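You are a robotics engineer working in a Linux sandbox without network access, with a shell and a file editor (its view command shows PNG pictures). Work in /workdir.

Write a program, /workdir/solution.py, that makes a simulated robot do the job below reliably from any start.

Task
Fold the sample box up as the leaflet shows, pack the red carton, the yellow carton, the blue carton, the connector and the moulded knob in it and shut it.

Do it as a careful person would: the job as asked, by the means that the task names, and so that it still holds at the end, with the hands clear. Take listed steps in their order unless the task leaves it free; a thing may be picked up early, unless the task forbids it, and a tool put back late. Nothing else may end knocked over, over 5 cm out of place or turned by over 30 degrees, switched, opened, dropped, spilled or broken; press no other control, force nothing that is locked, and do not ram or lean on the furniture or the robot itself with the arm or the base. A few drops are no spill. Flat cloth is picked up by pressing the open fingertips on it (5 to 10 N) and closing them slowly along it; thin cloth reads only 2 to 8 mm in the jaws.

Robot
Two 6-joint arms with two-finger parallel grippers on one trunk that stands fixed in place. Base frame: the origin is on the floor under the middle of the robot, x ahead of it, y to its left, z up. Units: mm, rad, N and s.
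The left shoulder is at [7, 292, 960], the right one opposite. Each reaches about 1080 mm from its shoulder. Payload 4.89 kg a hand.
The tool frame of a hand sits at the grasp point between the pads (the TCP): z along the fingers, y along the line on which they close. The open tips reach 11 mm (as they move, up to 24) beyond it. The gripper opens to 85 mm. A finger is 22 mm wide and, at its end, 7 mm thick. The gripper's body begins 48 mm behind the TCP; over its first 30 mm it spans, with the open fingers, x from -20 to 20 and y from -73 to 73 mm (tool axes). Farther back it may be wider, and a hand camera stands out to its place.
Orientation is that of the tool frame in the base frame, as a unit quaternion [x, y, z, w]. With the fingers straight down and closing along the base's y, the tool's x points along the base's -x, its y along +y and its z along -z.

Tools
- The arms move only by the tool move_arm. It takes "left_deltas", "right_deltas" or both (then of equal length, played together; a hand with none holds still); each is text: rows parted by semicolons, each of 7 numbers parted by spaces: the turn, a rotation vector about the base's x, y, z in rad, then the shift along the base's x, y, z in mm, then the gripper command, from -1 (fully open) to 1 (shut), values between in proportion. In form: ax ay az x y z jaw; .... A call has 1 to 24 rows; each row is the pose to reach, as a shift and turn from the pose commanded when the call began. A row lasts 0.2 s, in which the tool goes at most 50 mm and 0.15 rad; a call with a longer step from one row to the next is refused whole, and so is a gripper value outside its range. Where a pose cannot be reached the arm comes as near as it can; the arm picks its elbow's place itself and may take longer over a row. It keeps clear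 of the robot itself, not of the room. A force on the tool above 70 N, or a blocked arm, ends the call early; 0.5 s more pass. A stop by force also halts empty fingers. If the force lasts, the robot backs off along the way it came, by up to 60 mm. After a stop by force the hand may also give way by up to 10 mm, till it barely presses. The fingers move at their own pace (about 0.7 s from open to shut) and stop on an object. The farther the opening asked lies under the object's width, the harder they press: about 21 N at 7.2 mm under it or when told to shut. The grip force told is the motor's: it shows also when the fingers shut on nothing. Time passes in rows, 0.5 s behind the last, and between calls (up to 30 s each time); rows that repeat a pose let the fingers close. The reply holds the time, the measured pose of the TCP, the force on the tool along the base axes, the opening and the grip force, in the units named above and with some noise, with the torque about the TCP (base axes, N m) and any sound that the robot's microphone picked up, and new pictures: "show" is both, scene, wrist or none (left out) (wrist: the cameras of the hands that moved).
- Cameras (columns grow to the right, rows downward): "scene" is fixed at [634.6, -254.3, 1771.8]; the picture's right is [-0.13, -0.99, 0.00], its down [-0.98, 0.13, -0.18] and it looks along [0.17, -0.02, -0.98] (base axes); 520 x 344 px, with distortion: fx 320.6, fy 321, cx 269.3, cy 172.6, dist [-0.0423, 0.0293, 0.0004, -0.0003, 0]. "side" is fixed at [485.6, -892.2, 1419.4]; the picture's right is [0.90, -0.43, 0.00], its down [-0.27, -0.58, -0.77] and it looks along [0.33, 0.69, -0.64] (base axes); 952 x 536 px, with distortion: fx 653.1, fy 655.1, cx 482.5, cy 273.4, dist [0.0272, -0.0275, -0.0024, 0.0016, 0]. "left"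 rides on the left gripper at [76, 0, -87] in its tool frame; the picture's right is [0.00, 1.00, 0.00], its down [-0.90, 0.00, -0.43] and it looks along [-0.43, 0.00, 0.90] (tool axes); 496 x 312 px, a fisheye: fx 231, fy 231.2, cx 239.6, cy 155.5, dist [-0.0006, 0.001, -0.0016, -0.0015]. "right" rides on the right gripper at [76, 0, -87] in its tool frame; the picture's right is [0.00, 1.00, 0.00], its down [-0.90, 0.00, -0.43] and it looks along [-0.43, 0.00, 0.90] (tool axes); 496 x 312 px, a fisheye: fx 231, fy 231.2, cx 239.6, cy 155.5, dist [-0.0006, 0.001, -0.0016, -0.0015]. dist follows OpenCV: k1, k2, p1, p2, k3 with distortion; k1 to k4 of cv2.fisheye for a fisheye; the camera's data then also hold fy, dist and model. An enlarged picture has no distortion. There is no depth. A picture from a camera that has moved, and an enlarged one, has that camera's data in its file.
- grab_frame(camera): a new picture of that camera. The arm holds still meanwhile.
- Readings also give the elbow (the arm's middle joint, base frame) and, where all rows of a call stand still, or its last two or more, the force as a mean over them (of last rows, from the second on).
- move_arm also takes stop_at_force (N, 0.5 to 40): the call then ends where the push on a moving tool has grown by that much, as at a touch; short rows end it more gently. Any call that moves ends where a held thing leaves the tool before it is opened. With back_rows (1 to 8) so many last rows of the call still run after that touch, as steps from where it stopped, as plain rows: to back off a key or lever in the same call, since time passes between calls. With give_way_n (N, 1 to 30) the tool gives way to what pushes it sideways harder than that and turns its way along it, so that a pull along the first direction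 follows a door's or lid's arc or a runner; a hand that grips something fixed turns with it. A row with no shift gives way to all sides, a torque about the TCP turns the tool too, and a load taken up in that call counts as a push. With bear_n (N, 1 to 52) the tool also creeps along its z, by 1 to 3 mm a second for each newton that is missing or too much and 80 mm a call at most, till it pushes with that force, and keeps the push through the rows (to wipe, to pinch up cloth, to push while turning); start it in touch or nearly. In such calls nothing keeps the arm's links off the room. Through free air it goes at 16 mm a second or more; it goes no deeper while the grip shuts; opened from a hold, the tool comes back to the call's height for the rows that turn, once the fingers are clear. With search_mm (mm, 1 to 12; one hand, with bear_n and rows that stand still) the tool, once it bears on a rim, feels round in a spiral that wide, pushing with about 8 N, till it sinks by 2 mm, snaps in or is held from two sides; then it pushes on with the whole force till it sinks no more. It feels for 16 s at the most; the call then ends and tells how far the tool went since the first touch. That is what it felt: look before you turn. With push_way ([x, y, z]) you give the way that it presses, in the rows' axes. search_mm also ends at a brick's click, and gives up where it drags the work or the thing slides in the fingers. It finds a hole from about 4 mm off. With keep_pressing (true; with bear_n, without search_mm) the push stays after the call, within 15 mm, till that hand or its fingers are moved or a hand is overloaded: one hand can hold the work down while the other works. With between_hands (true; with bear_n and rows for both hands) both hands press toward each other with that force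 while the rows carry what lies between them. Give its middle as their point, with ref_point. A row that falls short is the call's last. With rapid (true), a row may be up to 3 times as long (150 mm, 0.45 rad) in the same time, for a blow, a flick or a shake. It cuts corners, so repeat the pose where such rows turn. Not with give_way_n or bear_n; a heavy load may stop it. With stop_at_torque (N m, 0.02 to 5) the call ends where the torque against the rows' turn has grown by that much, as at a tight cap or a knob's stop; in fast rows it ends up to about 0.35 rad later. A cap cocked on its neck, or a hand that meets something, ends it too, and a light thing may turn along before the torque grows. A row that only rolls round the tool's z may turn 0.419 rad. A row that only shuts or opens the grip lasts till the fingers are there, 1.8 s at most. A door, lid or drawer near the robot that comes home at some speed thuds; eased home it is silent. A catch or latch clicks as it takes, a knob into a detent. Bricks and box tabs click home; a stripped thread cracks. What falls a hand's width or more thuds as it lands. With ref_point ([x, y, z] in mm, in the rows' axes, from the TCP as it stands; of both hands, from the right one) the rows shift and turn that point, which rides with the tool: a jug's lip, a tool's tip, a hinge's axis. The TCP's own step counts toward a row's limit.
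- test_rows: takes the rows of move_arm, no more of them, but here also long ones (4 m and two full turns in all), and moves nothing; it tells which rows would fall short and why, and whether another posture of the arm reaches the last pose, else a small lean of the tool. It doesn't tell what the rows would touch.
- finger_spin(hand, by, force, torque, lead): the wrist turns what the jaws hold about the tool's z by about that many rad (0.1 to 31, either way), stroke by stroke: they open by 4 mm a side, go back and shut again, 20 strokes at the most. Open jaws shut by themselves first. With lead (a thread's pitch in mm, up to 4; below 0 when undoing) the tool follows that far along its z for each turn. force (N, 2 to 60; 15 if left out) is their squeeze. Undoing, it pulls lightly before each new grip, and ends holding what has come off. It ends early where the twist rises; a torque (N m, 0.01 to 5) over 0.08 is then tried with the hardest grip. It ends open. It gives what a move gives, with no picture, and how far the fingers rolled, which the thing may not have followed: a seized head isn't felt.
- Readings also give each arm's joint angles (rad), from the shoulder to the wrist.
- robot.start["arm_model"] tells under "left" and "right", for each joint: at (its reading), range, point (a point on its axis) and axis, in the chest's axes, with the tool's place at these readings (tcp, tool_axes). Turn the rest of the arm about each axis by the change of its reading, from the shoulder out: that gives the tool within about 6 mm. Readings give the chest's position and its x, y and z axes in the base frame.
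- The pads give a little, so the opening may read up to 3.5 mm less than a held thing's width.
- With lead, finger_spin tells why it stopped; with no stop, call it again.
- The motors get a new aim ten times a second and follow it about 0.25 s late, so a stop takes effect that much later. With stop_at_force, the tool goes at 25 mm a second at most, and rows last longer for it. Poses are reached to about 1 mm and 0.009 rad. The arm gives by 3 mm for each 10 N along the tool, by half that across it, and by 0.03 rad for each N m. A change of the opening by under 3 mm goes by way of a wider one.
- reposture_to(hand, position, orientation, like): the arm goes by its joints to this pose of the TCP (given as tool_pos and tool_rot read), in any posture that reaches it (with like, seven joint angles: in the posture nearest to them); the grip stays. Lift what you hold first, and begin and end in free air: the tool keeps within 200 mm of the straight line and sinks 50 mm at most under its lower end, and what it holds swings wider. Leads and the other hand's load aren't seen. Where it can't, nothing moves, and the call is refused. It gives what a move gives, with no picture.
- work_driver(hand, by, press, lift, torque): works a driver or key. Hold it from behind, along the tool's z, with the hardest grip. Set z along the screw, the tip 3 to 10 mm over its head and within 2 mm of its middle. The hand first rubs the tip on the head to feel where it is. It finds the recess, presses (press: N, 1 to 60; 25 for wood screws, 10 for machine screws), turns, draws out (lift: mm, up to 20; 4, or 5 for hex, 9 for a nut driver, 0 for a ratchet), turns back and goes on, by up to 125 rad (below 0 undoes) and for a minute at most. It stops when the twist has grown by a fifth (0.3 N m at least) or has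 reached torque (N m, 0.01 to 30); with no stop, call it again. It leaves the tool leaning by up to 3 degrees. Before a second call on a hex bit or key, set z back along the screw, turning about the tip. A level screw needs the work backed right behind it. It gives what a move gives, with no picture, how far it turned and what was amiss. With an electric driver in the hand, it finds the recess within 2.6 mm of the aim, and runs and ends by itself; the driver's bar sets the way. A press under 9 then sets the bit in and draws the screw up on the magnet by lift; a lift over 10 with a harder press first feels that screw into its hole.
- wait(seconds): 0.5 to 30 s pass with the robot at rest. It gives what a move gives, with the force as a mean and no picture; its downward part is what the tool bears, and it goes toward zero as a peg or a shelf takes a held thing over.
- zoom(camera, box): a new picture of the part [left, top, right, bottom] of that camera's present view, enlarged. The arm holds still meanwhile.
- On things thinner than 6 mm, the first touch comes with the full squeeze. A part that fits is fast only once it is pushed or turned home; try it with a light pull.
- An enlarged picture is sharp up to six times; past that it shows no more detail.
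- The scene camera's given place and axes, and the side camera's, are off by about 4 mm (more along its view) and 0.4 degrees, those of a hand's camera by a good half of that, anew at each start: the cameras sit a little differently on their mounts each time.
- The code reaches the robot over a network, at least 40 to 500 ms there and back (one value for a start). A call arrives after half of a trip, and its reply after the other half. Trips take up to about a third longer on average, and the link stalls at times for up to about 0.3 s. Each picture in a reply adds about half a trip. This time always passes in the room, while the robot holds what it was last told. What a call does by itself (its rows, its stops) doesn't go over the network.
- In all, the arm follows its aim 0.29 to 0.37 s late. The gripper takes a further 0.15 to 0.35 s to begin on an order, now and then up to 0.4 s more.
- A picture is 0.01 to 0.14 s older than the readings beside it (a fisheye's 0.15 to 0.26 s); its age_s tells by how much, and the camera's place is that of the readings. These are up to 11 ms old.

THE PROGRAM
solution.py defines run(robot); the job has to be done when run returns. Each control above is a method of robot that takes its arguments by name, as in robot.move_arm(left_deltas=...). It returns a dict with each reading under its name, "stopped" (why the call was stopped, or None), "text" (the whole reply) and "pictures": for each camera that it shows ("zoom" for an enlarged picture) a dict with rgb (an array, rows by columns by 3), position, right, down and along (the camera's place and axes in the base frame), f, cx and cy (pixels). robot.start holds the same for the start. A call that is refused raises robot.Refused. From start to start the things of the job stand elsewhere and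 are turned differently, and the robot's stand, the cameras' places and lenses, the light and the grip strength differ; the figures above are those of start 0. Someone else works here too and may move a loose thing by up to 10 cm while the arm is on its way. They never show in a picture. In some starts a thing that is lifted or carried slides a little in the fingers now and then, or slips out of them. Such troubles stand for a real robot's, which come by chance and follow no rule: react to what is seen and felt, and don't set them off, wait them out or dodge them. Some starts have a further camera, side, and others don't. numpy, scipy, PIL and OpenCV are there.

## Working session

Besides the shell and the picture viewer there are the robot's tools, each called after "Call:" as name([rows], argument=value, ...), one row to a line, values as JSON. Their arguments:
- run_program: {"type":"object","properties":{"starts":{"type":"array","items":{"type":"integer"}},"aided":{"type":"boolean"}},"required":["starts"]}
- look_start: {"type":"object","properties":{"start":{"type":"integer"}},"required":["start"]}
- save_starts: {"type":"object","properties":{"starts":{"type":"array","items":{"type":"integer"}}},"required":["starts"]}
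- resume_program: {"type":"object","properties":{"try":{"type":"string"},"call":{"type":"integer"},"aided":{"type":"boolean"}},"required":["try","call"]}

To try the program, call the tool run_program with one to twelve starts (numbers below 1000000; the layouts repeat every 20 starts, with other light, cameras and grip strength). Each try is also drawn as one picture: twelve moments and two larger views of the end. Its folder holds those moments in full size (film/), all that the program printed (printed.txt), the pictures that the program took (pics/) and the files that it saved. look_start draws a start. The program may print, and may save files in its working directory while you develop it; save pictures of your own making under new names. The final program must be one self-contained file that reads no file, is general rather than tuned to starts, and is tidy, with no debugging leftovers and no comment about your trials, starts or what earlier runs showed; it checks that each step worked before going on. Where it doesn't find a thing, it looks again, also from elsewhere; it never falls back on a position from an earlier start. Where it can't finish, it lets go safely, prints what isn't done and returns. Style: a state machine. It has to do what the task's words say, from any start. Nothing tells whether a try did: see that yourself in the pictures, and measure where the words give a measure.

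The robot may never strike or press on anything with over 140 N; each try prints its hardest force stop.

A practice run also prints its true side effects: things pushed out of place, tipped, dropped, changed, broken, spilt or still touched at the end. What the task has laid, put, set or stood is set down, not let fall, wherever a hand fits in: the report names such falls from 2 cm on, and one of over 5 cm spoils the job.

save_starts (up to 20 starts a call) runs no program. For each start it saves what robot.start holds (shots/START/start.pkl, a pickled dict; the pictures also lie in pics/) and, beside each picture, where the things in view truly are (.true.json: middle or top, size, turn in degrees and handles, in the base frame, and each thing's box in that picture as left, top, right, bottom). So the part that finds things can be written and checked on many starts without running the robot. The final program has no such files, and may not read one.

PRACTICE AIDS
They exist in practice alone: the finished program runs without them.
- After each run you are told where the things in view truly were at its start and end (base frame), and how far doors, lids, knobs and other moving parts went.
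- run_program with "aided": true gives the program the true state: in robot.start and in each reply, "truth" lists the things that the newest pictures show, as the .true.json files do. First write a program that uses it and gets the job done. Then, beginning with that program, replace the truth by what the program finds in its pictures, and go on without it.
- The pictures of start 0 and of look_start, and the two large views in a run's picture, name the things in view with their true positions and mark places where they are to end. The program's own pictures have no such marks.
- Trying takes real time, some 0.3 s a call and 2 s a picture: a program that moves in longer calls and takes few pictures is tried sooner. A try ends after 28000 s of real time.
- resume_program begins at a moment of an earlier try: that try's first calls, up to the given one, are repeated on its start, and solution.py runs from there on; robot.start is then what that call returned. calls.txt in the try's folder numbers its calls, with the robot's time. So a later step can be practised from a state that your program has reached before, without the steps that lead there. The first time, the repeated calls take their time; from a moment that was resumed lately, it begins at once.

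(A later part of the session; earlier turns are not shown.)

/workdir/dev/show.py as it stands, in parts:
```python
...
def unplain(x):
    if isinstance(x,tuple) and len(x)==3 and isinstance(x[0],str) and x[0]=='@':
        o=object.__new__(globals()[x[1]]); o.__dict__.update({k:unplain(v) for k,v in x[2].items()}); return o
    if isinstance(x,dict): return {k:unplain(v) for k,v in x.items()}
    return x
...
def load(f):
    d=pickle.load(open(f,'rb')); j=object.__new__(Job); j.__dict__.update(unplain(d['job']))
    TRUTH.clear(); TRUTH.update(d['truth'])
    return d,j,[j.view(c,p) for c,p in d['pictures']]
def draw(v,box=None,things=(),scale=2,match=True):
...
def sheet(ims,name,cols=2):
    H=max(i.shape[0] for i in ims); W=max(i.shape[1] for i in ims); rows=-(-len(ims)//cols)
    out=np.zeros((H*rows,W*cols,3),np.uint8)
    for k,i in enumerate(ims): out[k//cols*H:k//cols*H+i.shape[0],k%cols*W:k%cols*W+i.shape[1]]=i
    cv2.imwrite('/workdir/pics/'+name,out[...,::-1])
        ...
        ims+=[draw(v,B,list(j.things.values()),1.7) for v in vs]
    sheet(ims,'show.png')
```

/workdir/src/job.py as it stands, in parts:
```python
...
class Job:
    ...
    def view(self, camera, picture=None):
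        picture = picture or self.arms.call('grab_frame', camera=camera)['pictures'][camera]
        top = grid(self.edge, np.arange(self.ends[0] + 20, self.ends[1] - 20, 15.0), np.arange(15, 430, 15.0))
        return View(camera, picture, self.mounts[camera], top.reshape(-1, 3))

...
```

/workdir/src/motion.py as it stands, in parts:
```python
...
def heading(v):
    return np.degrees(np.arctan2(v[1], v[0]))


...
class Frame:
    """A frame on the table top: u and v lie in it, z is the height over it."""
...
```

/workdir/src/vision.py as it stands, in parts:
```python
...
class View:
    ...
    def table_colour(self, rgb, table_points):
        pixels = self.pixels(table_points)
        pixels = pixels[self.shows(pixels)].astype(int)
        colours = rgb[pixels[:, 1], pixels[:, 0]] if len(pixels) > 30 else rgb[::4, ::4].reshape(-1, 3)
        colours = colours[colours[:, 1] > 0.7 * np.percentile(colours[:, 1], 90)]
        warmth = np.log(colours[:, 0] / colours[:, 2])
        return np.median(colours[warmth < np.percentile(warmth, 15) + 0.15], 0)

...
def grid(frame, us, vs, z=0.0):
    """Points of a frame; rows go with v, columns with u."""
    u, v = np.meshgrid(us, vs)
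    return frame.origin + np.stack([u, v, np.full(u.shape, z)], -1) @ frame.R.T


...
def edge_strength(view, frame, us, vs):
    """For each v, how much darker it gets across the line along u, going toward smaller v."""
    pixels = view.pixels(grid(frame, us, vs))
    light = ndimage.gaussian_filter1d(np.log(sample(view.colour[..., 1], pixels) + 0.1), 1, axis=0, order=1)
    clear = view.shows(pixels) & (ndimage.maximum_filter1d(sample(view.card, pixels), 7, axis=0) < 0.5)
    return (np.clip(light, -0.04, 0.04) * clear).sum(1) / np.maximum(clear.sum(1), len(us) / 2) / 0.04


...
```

View /workdir/pics/a.png

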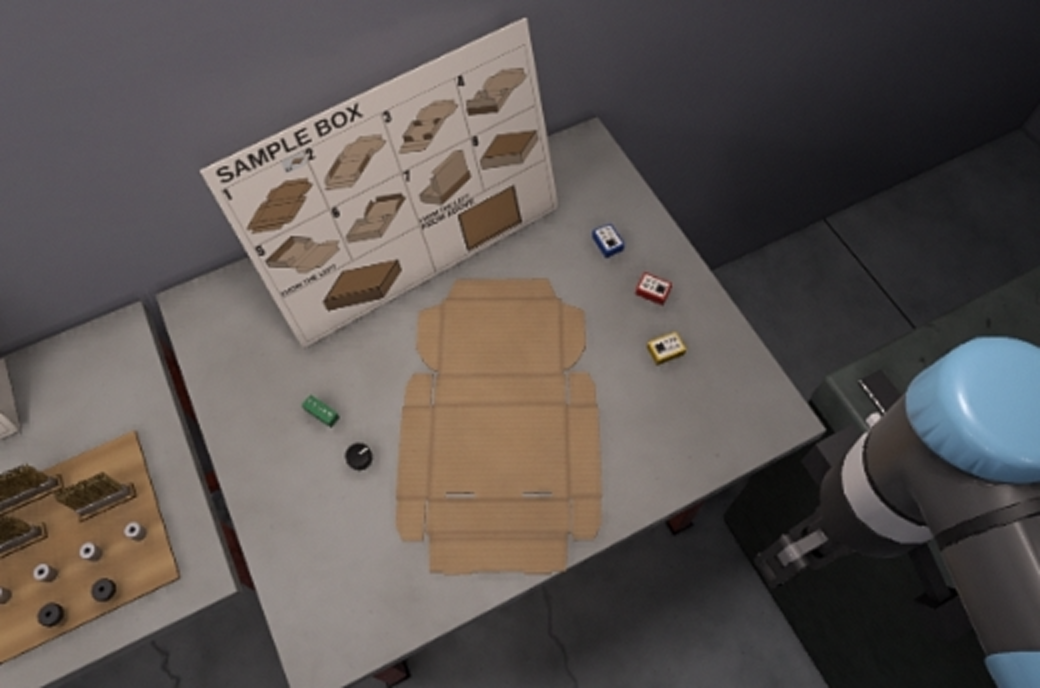

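```bash
cd /workdir && head -12 runs/039_start19/log.txt | cut -c1-250; cat dev/data.py; cat dev/t_survey.py; ls shots | tr '\n' ' '
```

```text
## ---- call 0 t0 find
1 move t 2.5 l p[ 423.2  170.9 1068.1] F[-0.1  0.   0.5] w84.9 q6 17 r p[ 459.2 -387.4 1041.1] F[0.1 0.4 0. ] w85.4 q6 -15  | 
3 move t 7.6 r p[ 762.  -216.5  778. ] F[-0.5  0.4 -0.1] w0.0 q6 32  | 
4 move t 9.9 r p[ 762.1 -216.6  757.8] F[-1.1  0.8 -0.7] w0.0 q6 32  | 
5 move t 12.2 r p[ 761.9 -216.8  742.7] F[-2.  -0.5 10.3] w0.0 q6 32  | 
6 move t 13.8 r p[ 761.9 -217.9  806.5] F[-0.1 -0.2  0. ] w0.0 q6 32  | 
## ---- call 6 t14 calibrate edge [519.7 -92.4 739.7] -116.7 (np.float64(-623.0), np.float64(650.0))
7 move t 18.1 l p[ 813.4 -115.5  905.1] F[-0.5 -0.6  0. ] w0.1 q6 5 r p[ 716.3 -308.1  896.7] F[-0.1  0.1 -0.6] w0.0 q6 30  | 
8 move t 22.6 l p[ 812.2 -119.6  892.7] F[-0.3 -0.3 -0.9] w0.1 q6 -70 r p[ 714.1 -313.1  903.5] F[-0.6  0.  -1. ] w0.0 q6 -45  | 
9 move t 27.0 l p[ 812.3 -119.1  899.2] F[-0.2  0.4 -0.1] w0.1 q6 -145 r p[ 715.6 -311.8  900.3] F[ 0.1 -0.6  0.8] w0.0 q6 -120  | 
10 move t 33.5 l p[ 424.4  171.5 1067.5] F[ 0.2 -0.9  0.2] w0.1 q6 16 r p[ 458.9 -387.8 1040.7] F[0.1 0.2 1. ] w0.0 q6 -15  | 
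11 move t 35.2 l p[ 424.3  171.4 1067.6] F[-0.1  0.6  0. ] w0.1 q6 16 r p[ 458.8 -387.8 1040.8] F[0.6 0.6 0.1] w0.0 q6 -15  | 
import json,glob,pickle,numpy as np
def shot(k):
    T={}
    for f in glob.glob(f'/workdir/shots/{k}/pics/*true.json'):
        d=json.load(open(f))
        for t in (d if isinstance(d,list) else d['things']): T[t['name']]=t
    return pickle.load(open(f'/workdir/shots/{k}/start.pkl','rb')),T
def src(*names):
    return '\n'.join(open(f'/workdir/src/{n}.py').read() for n in names)
import sys,time; sys.path.insert(0,'/workdir/dev')
from data import *
exec(src('motion','model','vision'))
np.set_printoptions(precision=1,suppress=True,linewidth=200)
for k in map(int,sys.argv[1:]):
    s,T=shot(k); b=T['sample box']; t0=time.time(); p=s['pictures']['scene']
    mid=p['position']+p['along']*(740-p['position'][2])/p['along'][2]
    pts=grid(Frame(mid,0),*[np.arange(-300,301,15.)]*2).reshape(-1,3)
    v=View('scene',p,np.zeros(6),pts)
    sc,B=search_box(v,Box(mid,0),400); t1=time.time()
    B2,q=fit_box([v],B,reaches=(5,3,3)); t2=time.time()
    st,E=find_edge([v],Frame(B2.origin,heading(B2.origin)-90),np.arange(-50,51,1.5),np.arange(-300,301,8.),np.arange(-330,-40,3.)); t3=time.time()
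    l,r=find_side(v,E,-1),find_side(v,E,1)
    places=grid(E,np.arange(l+10,r-10,4.),np.arange(8,520,4.))
    v=View('scene',p,np.zeros(6),places[::4,::4].reshape(-1,3))
    out=[]
    for n in SIZES:
        c,t=search_thing(v,n,places)
        out.append('%s %.2f %s %s'%(n[:3],c,'-' if t is None else '%.0f/%.0f'%(np.linalg.norm(t.origin[:2]-T[n]['centre'][:2]),wrap(t.yaw-T[n]['yaw'],180)*(not t.round)),'' if t is None or t.size==SIZES[n] else t.size))
    print(k,'%.2f'%sc,B2.origin[:2]-b['centre'][:2],'%.1f q%.2f'%(B2.yaw-b['yaw'],q),'| edge %.2f'%st,E.origin[:2],'%.1f'%E.yaw,l,r,r-l,'|',*out,'t',np.diff([t0,t1,t2,t3,time.time()]))
0 1 10 11 12 13 14 15 16 17 18 19 2 3 4 5 6 7 8 9 
```

```bash
cd /workdir && cat > dev/t_edge.py <<'E'
import sys; sys.path.insert(0,'/workdir/dev')
from show import *
import json
def pic(run,name):
    j=json.load(open(f'/workdir/runs/{run}/pics/{name}.json')); p={k:(np.array(v) if isinstance(v,list) else v) for k,v in j.items()}
    p['rgb']=cv2.imread(f'/workdir/runs/{run}/pics/{name}.png')[...,::-1]; return p
d,j,vs=load('/workdir/runs/039_start19/v001_calib.pkl'); print([(v.camera) for v in vs]); v=vs[-1]
B=j.box; F=Frame(B.origin,heading(B.origin)-90); turns=np.arange(-50,51,1.5); vv=np.arange(-330,-40,3.0)
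S=np.array([edge_strength(v,Frame(F.origin,F.yaw+t),np.arange(-300,301,8.0),vv) for t in turns])
for r in range(0,len(turns),2): print('%.0f %.2f %.0f'%(F.yaw+turns[r],S[r].max(),vv[S[r].argmax()]),end=' | ')
sheet([draw(x,B,scale=1.3,match=False) for x in vs],'show.png',3)
E
python3 dev/t_edge.py
```

```text
['left', 'right', 'left', 'right', 'left', 'right', 'scene']
-156 0.23 -87 | -153 0.21 -99 | -150 0.24 -321 | -147 0.24 -312 | -144 0.20 -57 | -141 0.19 -300 | -138 0.17 -297 | -135 0.17 -303 | -132 0.19 -261 | -129 0.15 -261 | -126 0.10 -288 | -123 0.16 -285 | -120 0.28 -279 | -117 0.50 -273 | -114 0.20 -282 | -111 0.18 -84 | -108 0.21 -96 | -105 0.23 -108 | -102 0.25 -120 | -99 0.32 -132 | -96 0.28 -147 | -93 0.55 -171 | -90 1.00 -168 | -87 0.66 -168 | -84 0.40 -156 | -81 0.27 -144 | -78 0.24 -231 | -75 0.21 -222 | -72 0.18 -252 | -69 0.17 -261 | -66 0.17 -78 | -63 0.18 -276 | -60 0.15 -276 | -57 0.14 -282 | 
```

View /workdir/pics/show.png

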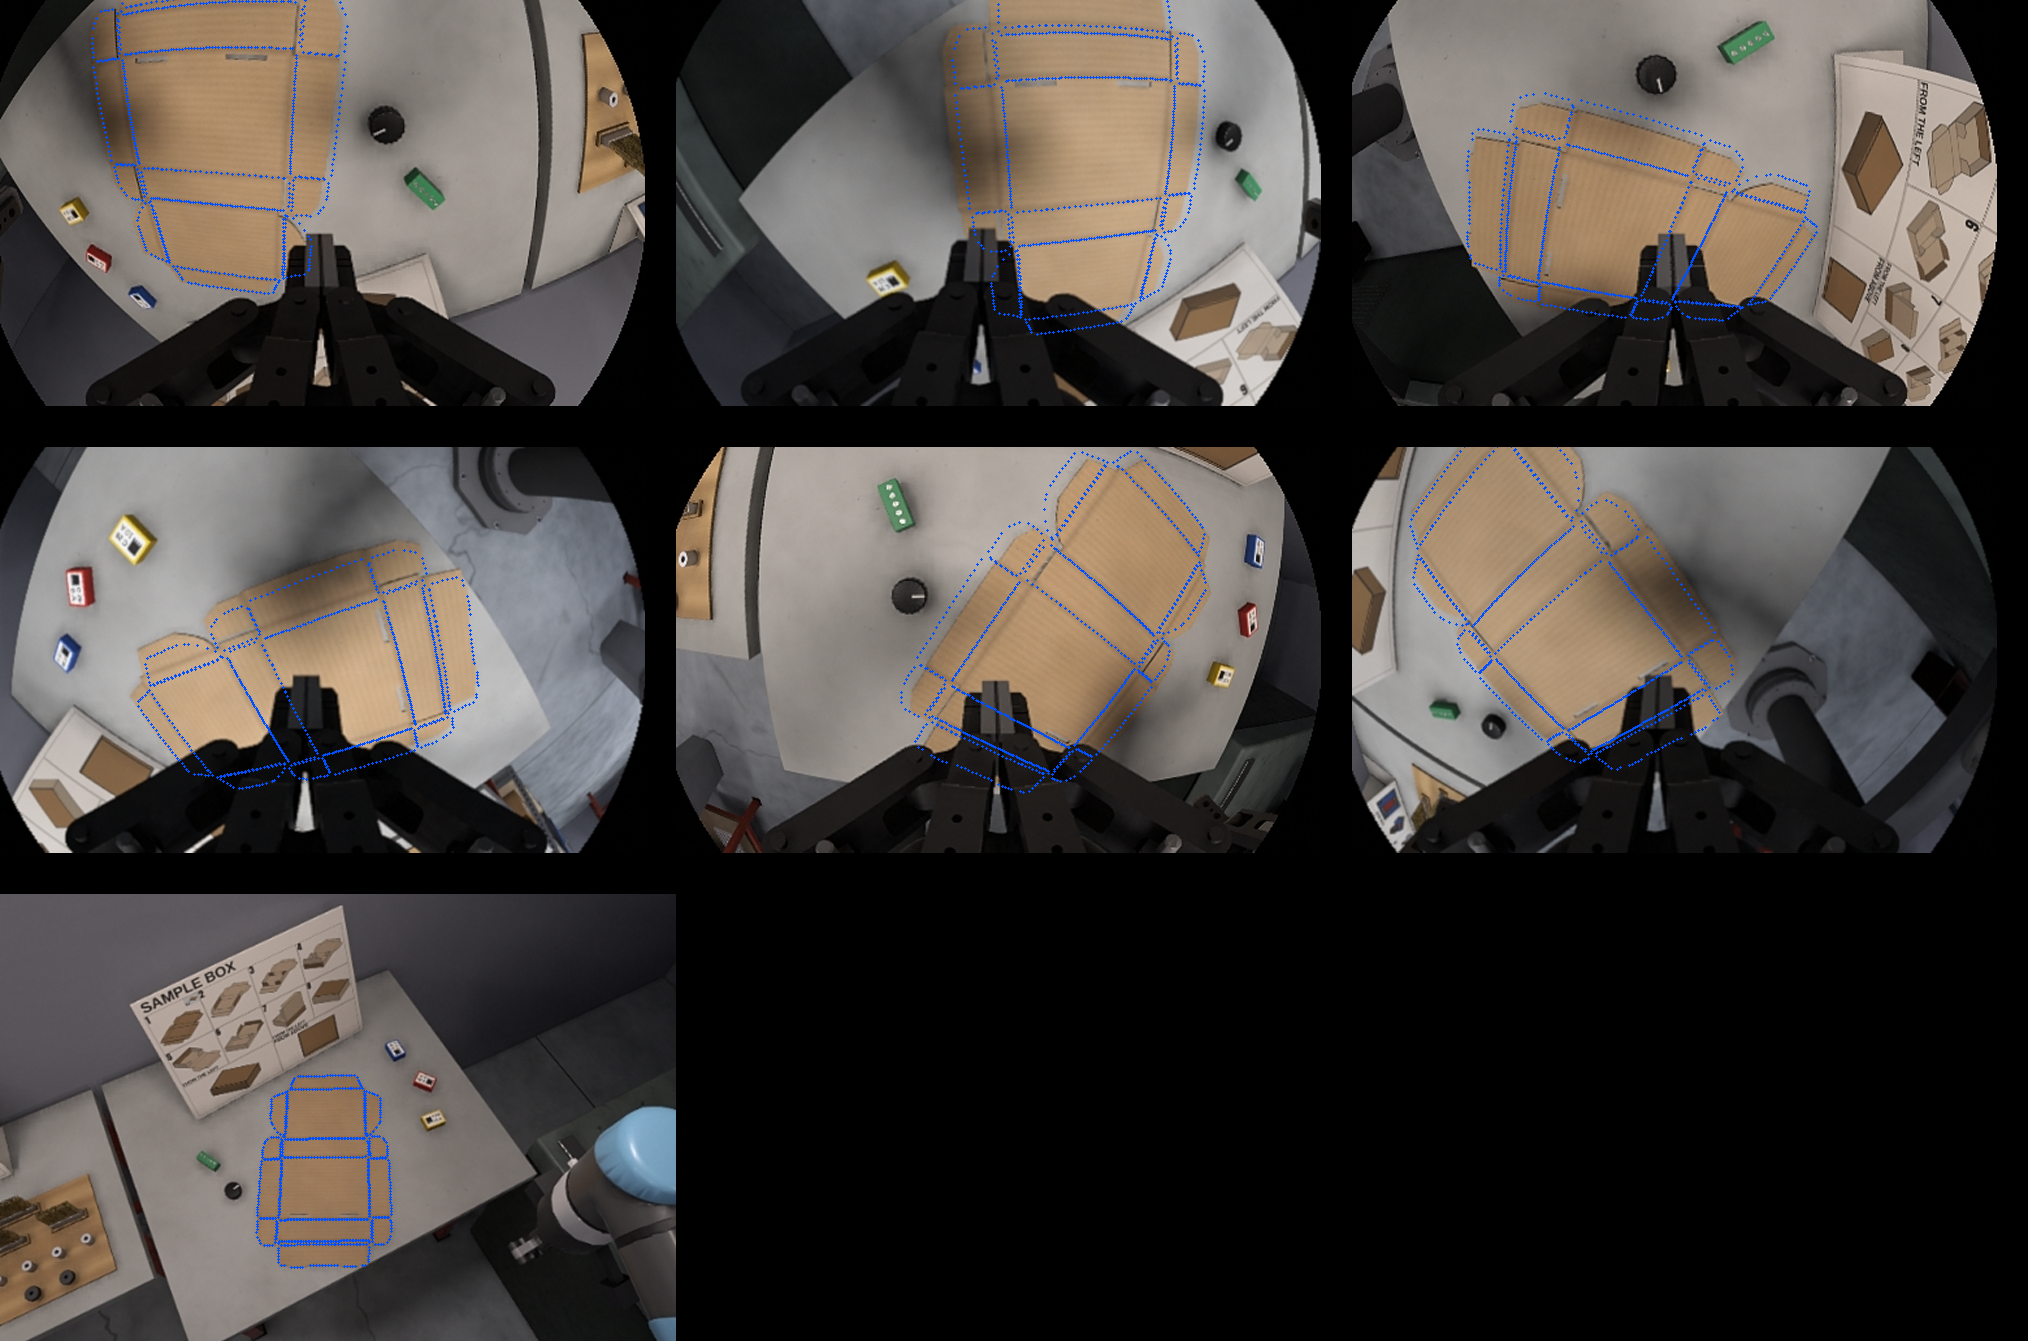

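```bash
cd /workdir && cat > dev/t_edge.py <<'E'
import sys; sys.path.insert(0,'/workdir/dev')
from show import *
import json
def pic(run,name):
    j=json.load(open(f'/workdir/runs/{run}/pics/{name}.json')); p={k:(np.array(v) if isinstance(v,list) else v) for k,v in j.items()}
    p['rgb']=cv2.imread(f'/workdir/runs/{run}/pics/{name}.png')[...,::-1]; return p
d,j,vs=load('/workdir/runs/039_start19/v001_calib.pkl'); p=dict(vs[-1].picture,rgb=pic('039_start19','002_scene')['rgb'])
j.__dict__.update(unplain(pickle.load(open('/workdir/runs/039_start19/s000_find.pkl','rb'))[1]))
v=j.view('scene',p); print(v.table_colour(p['rgb'].astype(float),grid(j.edge,np.arange(-280,280,15.),np.arange(15,430,15.)).reshape(-1,3)), p['rgb'][250,180], p['rgb'][60,50],p['rgb'][320,280])
cv2.imwrite('pics/a.png',np.hstack([(v.card*255).astype(np.uint8),(vs[-1].card*255).astype(np.uint8)]))
E
python3 dev/t_edge.py
```

```text
[128. 120. 115.] [152 144 140] [91 86 93] [43 41 41]
```

View /workdir/pics/a.png

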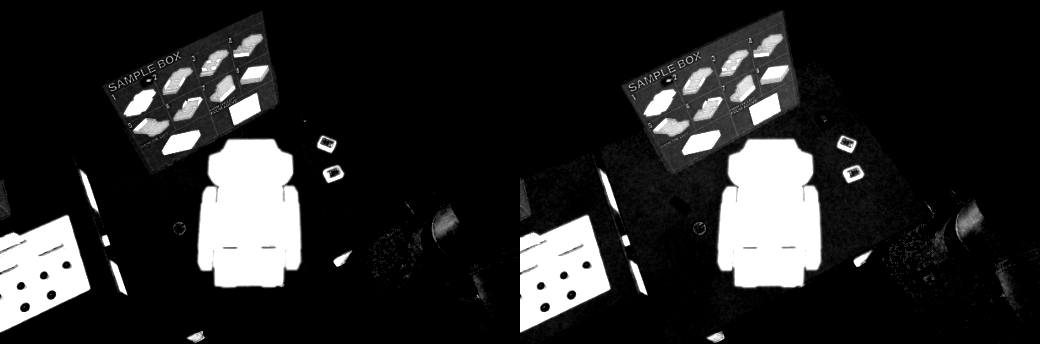

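```bash
cd /workdir && sed -n '/call 133 t/,/call 150 t/p' runs/039_start14/log.txt | cut -c1-250; echo; sed -n '/call 121 t/,/call 130 t/p' runs/039_start13/log.txt | cut -c1-250;  grep -n "back_wall" -A9 runs/037_start9/log.txt | cut -c1-250 | head -14; sed -n '/def raise_back/,/^def /p' dev/close.py
```

```text
## ---- call 133 t368 back_wall
134 move t 373.0 l p[539.2 -64.3 799.2] F[-0.4  0.5  0.6] w0.0 q6 -20 r p[ 761.4 -194.8  796.2] F[-0.5 -0.1  0.4] w0.0 q6 -156  | Ls89 Rs89 LF90 RF90 LB80 RB77 fw89 wt86 iw93 tk45 Lw86 Rw90
## 134 guard v45 q0.44 [0.5 0.7] ok true shift [-0.5 -0.6]
135 move t 374.6 r p[ 761.4 -196.9  749.6] F[-0.7  0.7  0.2] w0.0 q6 -156  | Ls89 Rs89 LF90 RF90 LB80 RB77 fw89 wt86 iw93 tk45 Lw86 Rw90
136 move t 376.5 r p[ 761.5 -197.1  745.5] F[-12.3  -0.4  38.4] w0.0 q6 -157  | Ls89 Rs89 LF90 RF90 LB80 RB77 fw89 wt86 iw93 tk45 Lw86 Rw90
137 move t 379.2 l p[ 556.5 -118.1  705. ] F[0.  0.8 0.6] w0.0 q6 -17  | Ls89 Rs89 LF90 RF90 LB80 RB77 fw89 wt86 iw93 tk45 Lw86 Rw90
138 move t 382.8 l p[ 675.9 -113.9  794.2] F[-15.2   8.3   0.1] w0.0 q6 -25  | Ls89 Rs89 LF90 RF90 LB93 RB93 fw89 wt86 iw93 bw30 lid83 tk45 Lw86 Rw89
139 wait t 386.3 l p[ 677.1 -113.7  794.6] F[-11.7   6.6   1.4] w0.0 q6 -25 r p[ 768.4 -199.   745.3] F[10.2 -2.6 37.3] w0.0 q6 -156  | Ls89 Rs89 LF90 RF90 LB89 RB90 fw89 wt86 iw93 bw30 lid83 tk45 Lw86 Rw89
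140 move t 387.9 l p[627.3 -26.9 833.1] F[-0.2 -0.2  0.9] w0.0 q6 -31  | Ls89 Rs89 LF90 RF90 LB81 RB90 fw89 wt86 iw93 lid83 tk45 Lw86 Rw89
141 move t 389.6 l p[629.6 -29.4 932.7] F[-1.4  0.8  0.7] w0.0 q6 -31 r p[ 760.9 -196.6  907.5] F[ 0.5  0.5 -0.4] w0.0 q6 -156  | Ls89 Rs89 LF90 RF90 LB81 RB90 fw89 wt86 iw93 lid83 tk46 Lw86 Rw89
## ---- call 141 t390 back_wall
142 move t 394.5 l p[659.9 -65.3 933. ] F[-0.2  0.4  0.7] w0.0 q6 -41 r p[ 662.5 -283.4  933.9] F[ 0.5 -0.2 -0.7] w0.0 q6 -70  | Ls89 Rs89 LF90 RF90 LB81 RB77 fw89 wt86 iw93 bw12 lid42 tk46 Lw86 Rw89
## 142 look v46 q0.69 err [0.2 1.6] 0.4 z739.7 | seen Ls87 Rs87 LF89 RF89 LB80 RB80 fw86 wt89 iw89 bw15 lid38 tk45 Lw93 Rw87 | true Ls89 Rs89 LF90 RF90 LB81 RB77 fw89 wt86 iw93 bw12 lid42 tk46 Lw86 Rw89 cpu0.4
143 move t 399.2 l p[551.4 -47.  800.3] F[ 0.1 -0.4 -0.2] w0.0 q6 -27 r p[ 762.4 -196.   797.3] F[-0.1 -0.8  0.5] w0.0 q6 -152  | Ls89 Rs89 LF90 RF90 LB81 RB77 fw89 wt86 iw93 lid42 tk46 Lw86 Rw89
## 143 guard v47 q0.34 [-0.1 -0.3] ok true shift [-0.2 -1.6]
144 move t 400.7 r p[ 762.4 -194.8  748.1] F[ 0.2  0.2 -0.1] w0.0 q6 -152  | Ls89 Rs89 LF90 RF90 LB81 RB77 fw89 wt86 iw93 lid42 tk46 Lw86 Rw89
145 move t 402.7 r p[ 762.6 -194.8  745.5] F[-11.6   0.6  37.4] w0.0 q6 -152  | Ls89 Rs89 LF90 RF90 LB81 RB77 fw89 wt86 iw93 lid42 tk46 Lw86 Rw89
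146 move t 405.4 l p[ 565.6 -104.3  704.7] F[ 0.1 -0.8  0.1] w0.0 q6 -22  | Ls89 Rs89 LF90 RF90 LB81 RB77 fw89 wt86 iw93 lid42 tk46 Lw86 Rw89
147 move t 408.9 l p[ 685.9 -108.7  794.6] F[-15.1   7.2   1.8] w0.0 q6 -31  | Ls89 Rs89 LF90 RF90 LB84 RB87 fw89 wt86 iw93 bw28 lid84 tk46 Lw86 Rw89
148 wait t 412.6 l p[ 687.2 -108.2  794.7] F[-11.5   7.7   2. ] w0.0 q6 -31 r p[ 769.4 -196.9  745.5] F[10.5 -2.2 36.7] w0.0 q6 -152  | Ls89 Rs89 LF90 RF90 LB84 RB86 fw89 wt86 iw93 bw28 lid84 tk46 Lw86 Rw89
149 move t 414.2 l p[645.8 -17.9 835.5] F[-0.4  0.3 -0.3] w0.0 q6 -38  | Ls89 Rs89 LF90 RF90 LB81 RB86 fw89 wt86 iw93 lid84 tk46 Lw86 Rw89
150 move t 415.9 l p[645.9 -19.  932.4] F[ 0.3 -0.1 -0.9] w0.0 q6 -38 r p[ 760.4 -195.5  910.5] F[-0.8 -0.7 -0.2] w0.0 q6 -152  | Ls89 Rs89 LF90 RF90 LB81 RB86 fw89 wt86 iw93 lid84 tk45 Lw85 Rw89
## ---- call 150 t416 back_wall

## ---- call 121 t335 back_wall
122 move t 339.7 l p[542.3 -76.3 799. ] F[-0.3 -0.4  0.1] w0.0 q6 -21 r p[ 761.8 -213.   794.2] F[-0.6  0.3  1.3] w0.0 q6 -156  | Ls89 Rs89 LF90 RF90 LB80 RB79 fw89 wt86 iw93 tk40 Lw91 Rw89
## 122 guard v41 q0.52 [0.6 0.1] ok true shift [-0.2 -1. ]
123 move t 341.2 r p[ 762.5 -213.   749.5] F[ 0.2  0.3 -0.2] w0.0 q6 -156  | Ls89 Rs89 LF90 RF90 LB80 RB79 fw89 wt86 iw93 tk40 Lw91 Rw89
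124 move t 343.1 r p[ 762.6 -212.9  745.5] F[-12.5  -0.9  38.2] w0.0 q6 -157  | Ls89 Rs89 LF90 RF90 LB80 RB79 fw89 wt86 iw93 tk40 Lw91 Rw89
125 move t 345.6 l p[ 559.3 -131.   706.3] F[-0.6 -0.4  0.3] w0.0 q6 -17  | Ls89 Rs89 LF90 RF90 LB80 RB79 fw89 wt86 iw93 tk40 Lw91 Rw89
126 move t 349.1 l p[ 682.5 -132.2  795. ] F[-2.1 -1.5 -0.8] w0.0 q6 -26  | Ls89 Rs89 LF90 RF90 LB89 RB89 fw89 wt86 iw93 tk40 Lw91 Rw89
127 wait t 352.7 l p[ 682.8 -132.2  795.1] F[-1.4  0.3  0.7] w0.0 q6 -26 r p[ 764.7 -212.9  745.5] F[-4.8 -0.1 35.1] w0.0 q6 -157  | Ls89 Rs89 LF90 RF90 LB89 RB89 fw89 wt86 iw93 tk40 Lw91 Rw89
128 move t 354.4 l p[633.4 -41.5 834.9] F[ 0.6  1.1 -0.2] w0.0 q6 -31  | Ls89 Rs89 LF90 RF90 LB84 RB89 fw89 wt86 iw93 tk40 Lw91 Rw89
129 move t 357.0 l p[633.9 -42.5 933.1] F[ 0.3  0.  -0.3] w0.0 q6 -31 r p[ 762.6 -212.1  911.5] F[ 0.6 -0.9 -0.1] w0.0 q6 -156  | Ls89 Rs89 LF90 RF90 LB84 RB89 fw89 wt86 iw93 tk40 Lw91 Rw89
## ---- call 129 t357 back_wall
130 move t 360.9 l p[662.8 -84.  933.2] F[-0.8 -0.3  0.4] w0.0 q6 -40 r p[ 660.8 -301.4  932.9] F[-0.9  0.3 -0.4] w0.0 q6 -71  | Ls89 Rs89 LF90 RF90 LB84 RB84 fw89 wt86 iw93 bw38 lid6 tk40 Lw91 Rw89
## 130 look v42 q0.63 err [0.2 3.3] -0.1 z739.8 | seen Ls89 Rs87 LF89 RF89 LB80 RB80 fw85 wt91 iw89 bw41 lid4 tk39 Lw91 Rw92 | true Ls89 Rs89 LF90 RF90 LB84 RB84 fw89 wt86 iw93 bw38 lid6 tk40 Lw91 Rw89 cpu0.5
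## HELP pose
## ---- call 130 t361 pack
216:## ---- call 148 t423 back_wall
217-149 move t 425.7 l p[678.5 -19.5 899.6] F[-0.6 -0.4  0.4] w0.0 q6 -45 r p[ 678.2 -234.7  899.3] F[-0.3 -0.4 -0.4] w0.2 q6 -65  | Ls89 Rs89 LF90 RF90 LB80 RB81 fw89 wt80 iw99 tk43 Lw89 Rw91
218-## 149 look v44 q0.63 err [ 0.2 -0.6] -0.1 z739.7 | seen Ls89 Rs89 LF88 RF88 LB80 RB80 fw89 wt82 iw90 tk41 Lw92 Rw89 | true Ls89 Rs89 LF90 RF90 LB80 RB81 fw89 wt80 iw99 tk43 Lw89 Rw91 cpu0.2
219-150 move t 430.4 l p[592.3 -16.7 800.9] F[-0.1  0.  -1. ] w0.0 q6 -25 r p[ 814.7 -148.3  794.7] F[-0.3  0.3 -0.6] w0.2 q6 -152  | Ls89 Rs89 LF90 RF90 LB80 RB81 fw89 wt80 iw99 tk43 Lw89 Rw91
220-## 150 guard v45 q0.48 [-0.   0.3] ok true shift [-0.2  0.6]
221-151 move t 432.2 r p[ 813.5 -147.8  750.1] F[ 0.3  0.  -0.2] w0.2 q6 -153  | Ls89 Rs89 LF90 RF90 LB80 RB81 fw89 wt80 iw99 tk43 Lw89 Rw91
222-152 move t 434.2 r p[ 813.6 -147.8  745.5] F[-13.9  -1.1  39.3] w0.2 q6 -153  | Ls89 Rs89 LF90 RF90 LB80 RB81 fw89 wt80 iw99 tk43 Lw89 Rw91
223-153 move t 436.8 l p[608.5 -70.5 705.3] F[ 0.9 -0.1  0. ] w0.0 q6 -21  | Ls89 Rs89 LF90 RF90 LB80 RB81 fw89 wt80 iw99 tk43 Lw89 Rw91
224-154 move t 440.4 l p[732.5 -68.1 793.8] F[-2.1  0.8  0.1] w0.0 q6 -31  | Ls88 Rs89 LF90 RF90 LB89 RB89 fw89 wt80 iw99 tk43 Lw89 Rw91
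225-155 wait t 444.2 l p[732.5 -68.1 793.7] F[-0.8  0.3  0.9] w0.0 q6 -30 r p[ 815.4 -147.7  745.4] F[-7.9 -0.2 37.4] w0.2 q6 -153  | Ls88 Rs89 LF90 RF90 LB89 RB89 fw89 wt80 iw99 tk43 Lw89 Rw91
--
228:## ---- call 157 t449 back_wall
229-158 move t 453.3 l p[714.1 -19.  933.5] F[0.1 0.4 1.3] w0.0 q6 -46 r p[ 714.1 -236.1  934.5] F[ 0.5 -0.4 -0.8] w0.2 q6 -66  | Ls88 Rs88 LF90 RF90 LB84 RB84 fw89 wt80 iw99 bw41 tk44 Lw89 Rw91
230-## 158 look v46 q0.69 err [-0.9  0.4] 0.6 z739.7 | seen Ls88 Rs88 LF88 RF88 LB80 RB80 fw88 wt82 iw90 bw41 tk42 Lw92 Rw89 | true Ls88 Rs88 LF90 RF90 LB84 RB84 fw89 wt80 iw99 bw41 tk44 Lw89 Rw91 cpu0.4
def raise_back(A,B,h,o,s):
    path=back_wall_path(B,s); pre=path[0].shifted(B.way(55*s,15,-4))
    F=lambda z:Pose(B.point(-20*s,-5,z),heading(B.way(-0.25*s,-1)),B.way(-20*s,-10))
    if travel(A,{o:[F(10)],h:[high(pre,60)]}): return
    hold(A,o,40); A.settle(h)
    A.move({h:[pre,path[0].shifted(-UP*4)]})
    for a,b in((0,4),(4,8),(8,14)):
        A.move({h:path[a:b]},step=25); status(A,'back %d b%.0f'%(b,beta()))
    A.call('wait',seconds=3); status(A,'back held b%.0f'%beta())
    A.move({h:[path[-1].shifted(B.way(40*s,40,0)),path[-1].shifted(B.way(90*s,50,40))]}); status(A,'back free b%.0f'%beta())
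    lift(A,*HANDS)
```

View /workdir/runs/039_start14/film.png

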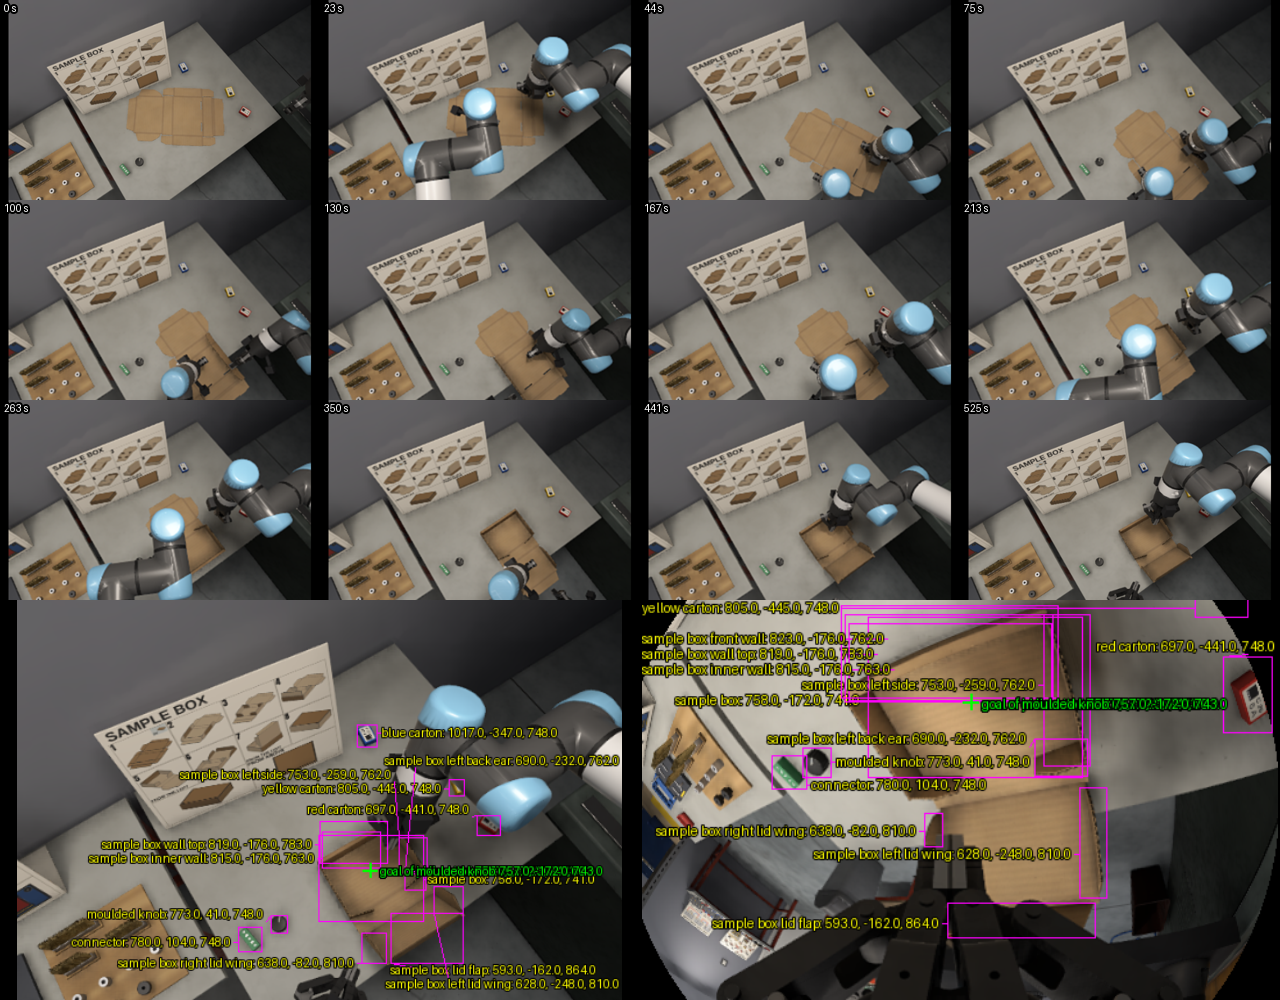

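```bash
cd /workdir && sed -n '/call 38 t/,$p' runs/039_start15/log.txt | cut -c1-300 | head -12; python3 -c "
import cv2,numpy as np,glob
ims=[cv2.imread(f) for f in ['shots/2/pics/000_scene.png','shots/15/pics/000_scene.png','shots/14/pics/000_scene.png','shots/12/pics/000_scene.png']]
print([i is not None for i in ims], glob.glob('shots/2/pics/*.png'))
" ; ls runs/039_start15/film
```

```text
## ---- call 38 t97 sides
39 move t 99.4 l p[ 612.7 -107.   898.8] F[-0.2  0.   1.6] w0.2 q6 -36 r p[ 614.8 -320.3  898.4] F[-0.6 -0.1  0.3] w0.0 q6 -74  | 
## 39 look v25 q0.67 err [ 0.7 -0.2] 0.5 z739.7 | seen  | true  cpu0.2
40 move t 105.0 l p[ 638.3 -191.3  794.7] F[ 0.1  0.6 -0.4] w0.2 q6 33 r p[ 557.8 -348.4  762.9] F[-0.3 -0.4 -0.4] w0.0 q6 -39 stopped in row 18 (right hand): the arm was blocked (forearm on something outside); the commanded pose is now the measured one the right forearm leant on something, up to 40
## SETBACK Setback('stopped in row 18 (right hand): the arm was blocked (forearm on something outside); the commanded pose is now the measured one') [1468, 1070, 1055, 1424, 814, 241]
41 move t 107.0 l p[ 640.2 -166.   847.7] F[ 0.7  0.2 -0.1] w0.2 q6 32  stops so far: 1 | 
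42 move t 108.3 r p[ 556.2 -360.8  775.1] F[0.2 0.1 0.3] w0.0 q6 -40 stopped in row 3 (right hand): the arm was blocked; the commanded pose is now the measured one the right forearm leant on something, up to 19 N stops so far: 2 | 
## ---- call 42 t108 sides
43 move t 112.6 l p[ 618.8 -106.5  898. ] F[-0.1 -0.5  0.1] w0.2 q6 -36 r p[ 618.4 -322.1  899.9] F[-0.3  0.7  0.7] w0.0 q6 -74  the right forearm leant on something, up to 18 N stops so far: 2 | 
## 43 look v26 q0.68 err [0.7 0.1] 0.5 z739.7 | seen  | true  cpu0.1
44 move t 117.8 l p[ 639.  -190.8  793.2] F[-0.5  0.4  0.1] w0.2 q6 33 r p[ 555.1 -349.2  775.2] F[ 1.   0.4 -0.4] w0.0 q6 -38 stopped in row 17 (right hand): the arm was blocked; the commanded pose is now the measured one the right forearm leant on something, up to 38 N stops so far: 3 | 
## SETBACK Setback('stopped in row 17 (right hand): the arm was blocked; the commanded pose is now the measured one') [1468, 1070, 1055, 1424, 814, 241]
[True, True, True, True] ['shots/2/pics/000_scene.png', 'shots/2/pics/000_left.png', 'shots/2/pics/000_right.png', 'shots/2/pics/000_side.png']
00_0s.png
01_10s.png
02_25s.png
03_32s.png
04_45s.png
05_57s.png
06_64s.png
07_78s.png
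08_90s.png
09_105s.png
10_120s.png
11_135s.png
```

```bash
cd /workdir && python3 -c "
import cv2,numpy as np,glob
fs=['shots/2/pics/000_scene.png','shots/2/pics/000_side.png','runs/039_start15/film/09_105s.png','shots/14/pics/000_scene.png']
ims=[cv2.resize(cv2.imread(f),(940,600),interpolation=cv2.INTER_CUBIC) for f in fs]
ims=[np.clip(255*(i/255.)**0.6,0,255).astype(np.uint8) for i in ims]
cv2.imwrite('pics/a.png',np.vstack([np.hstack(ims[:2]),np.hstack(ims[2:])]))
"
```

```text
(no output)
```

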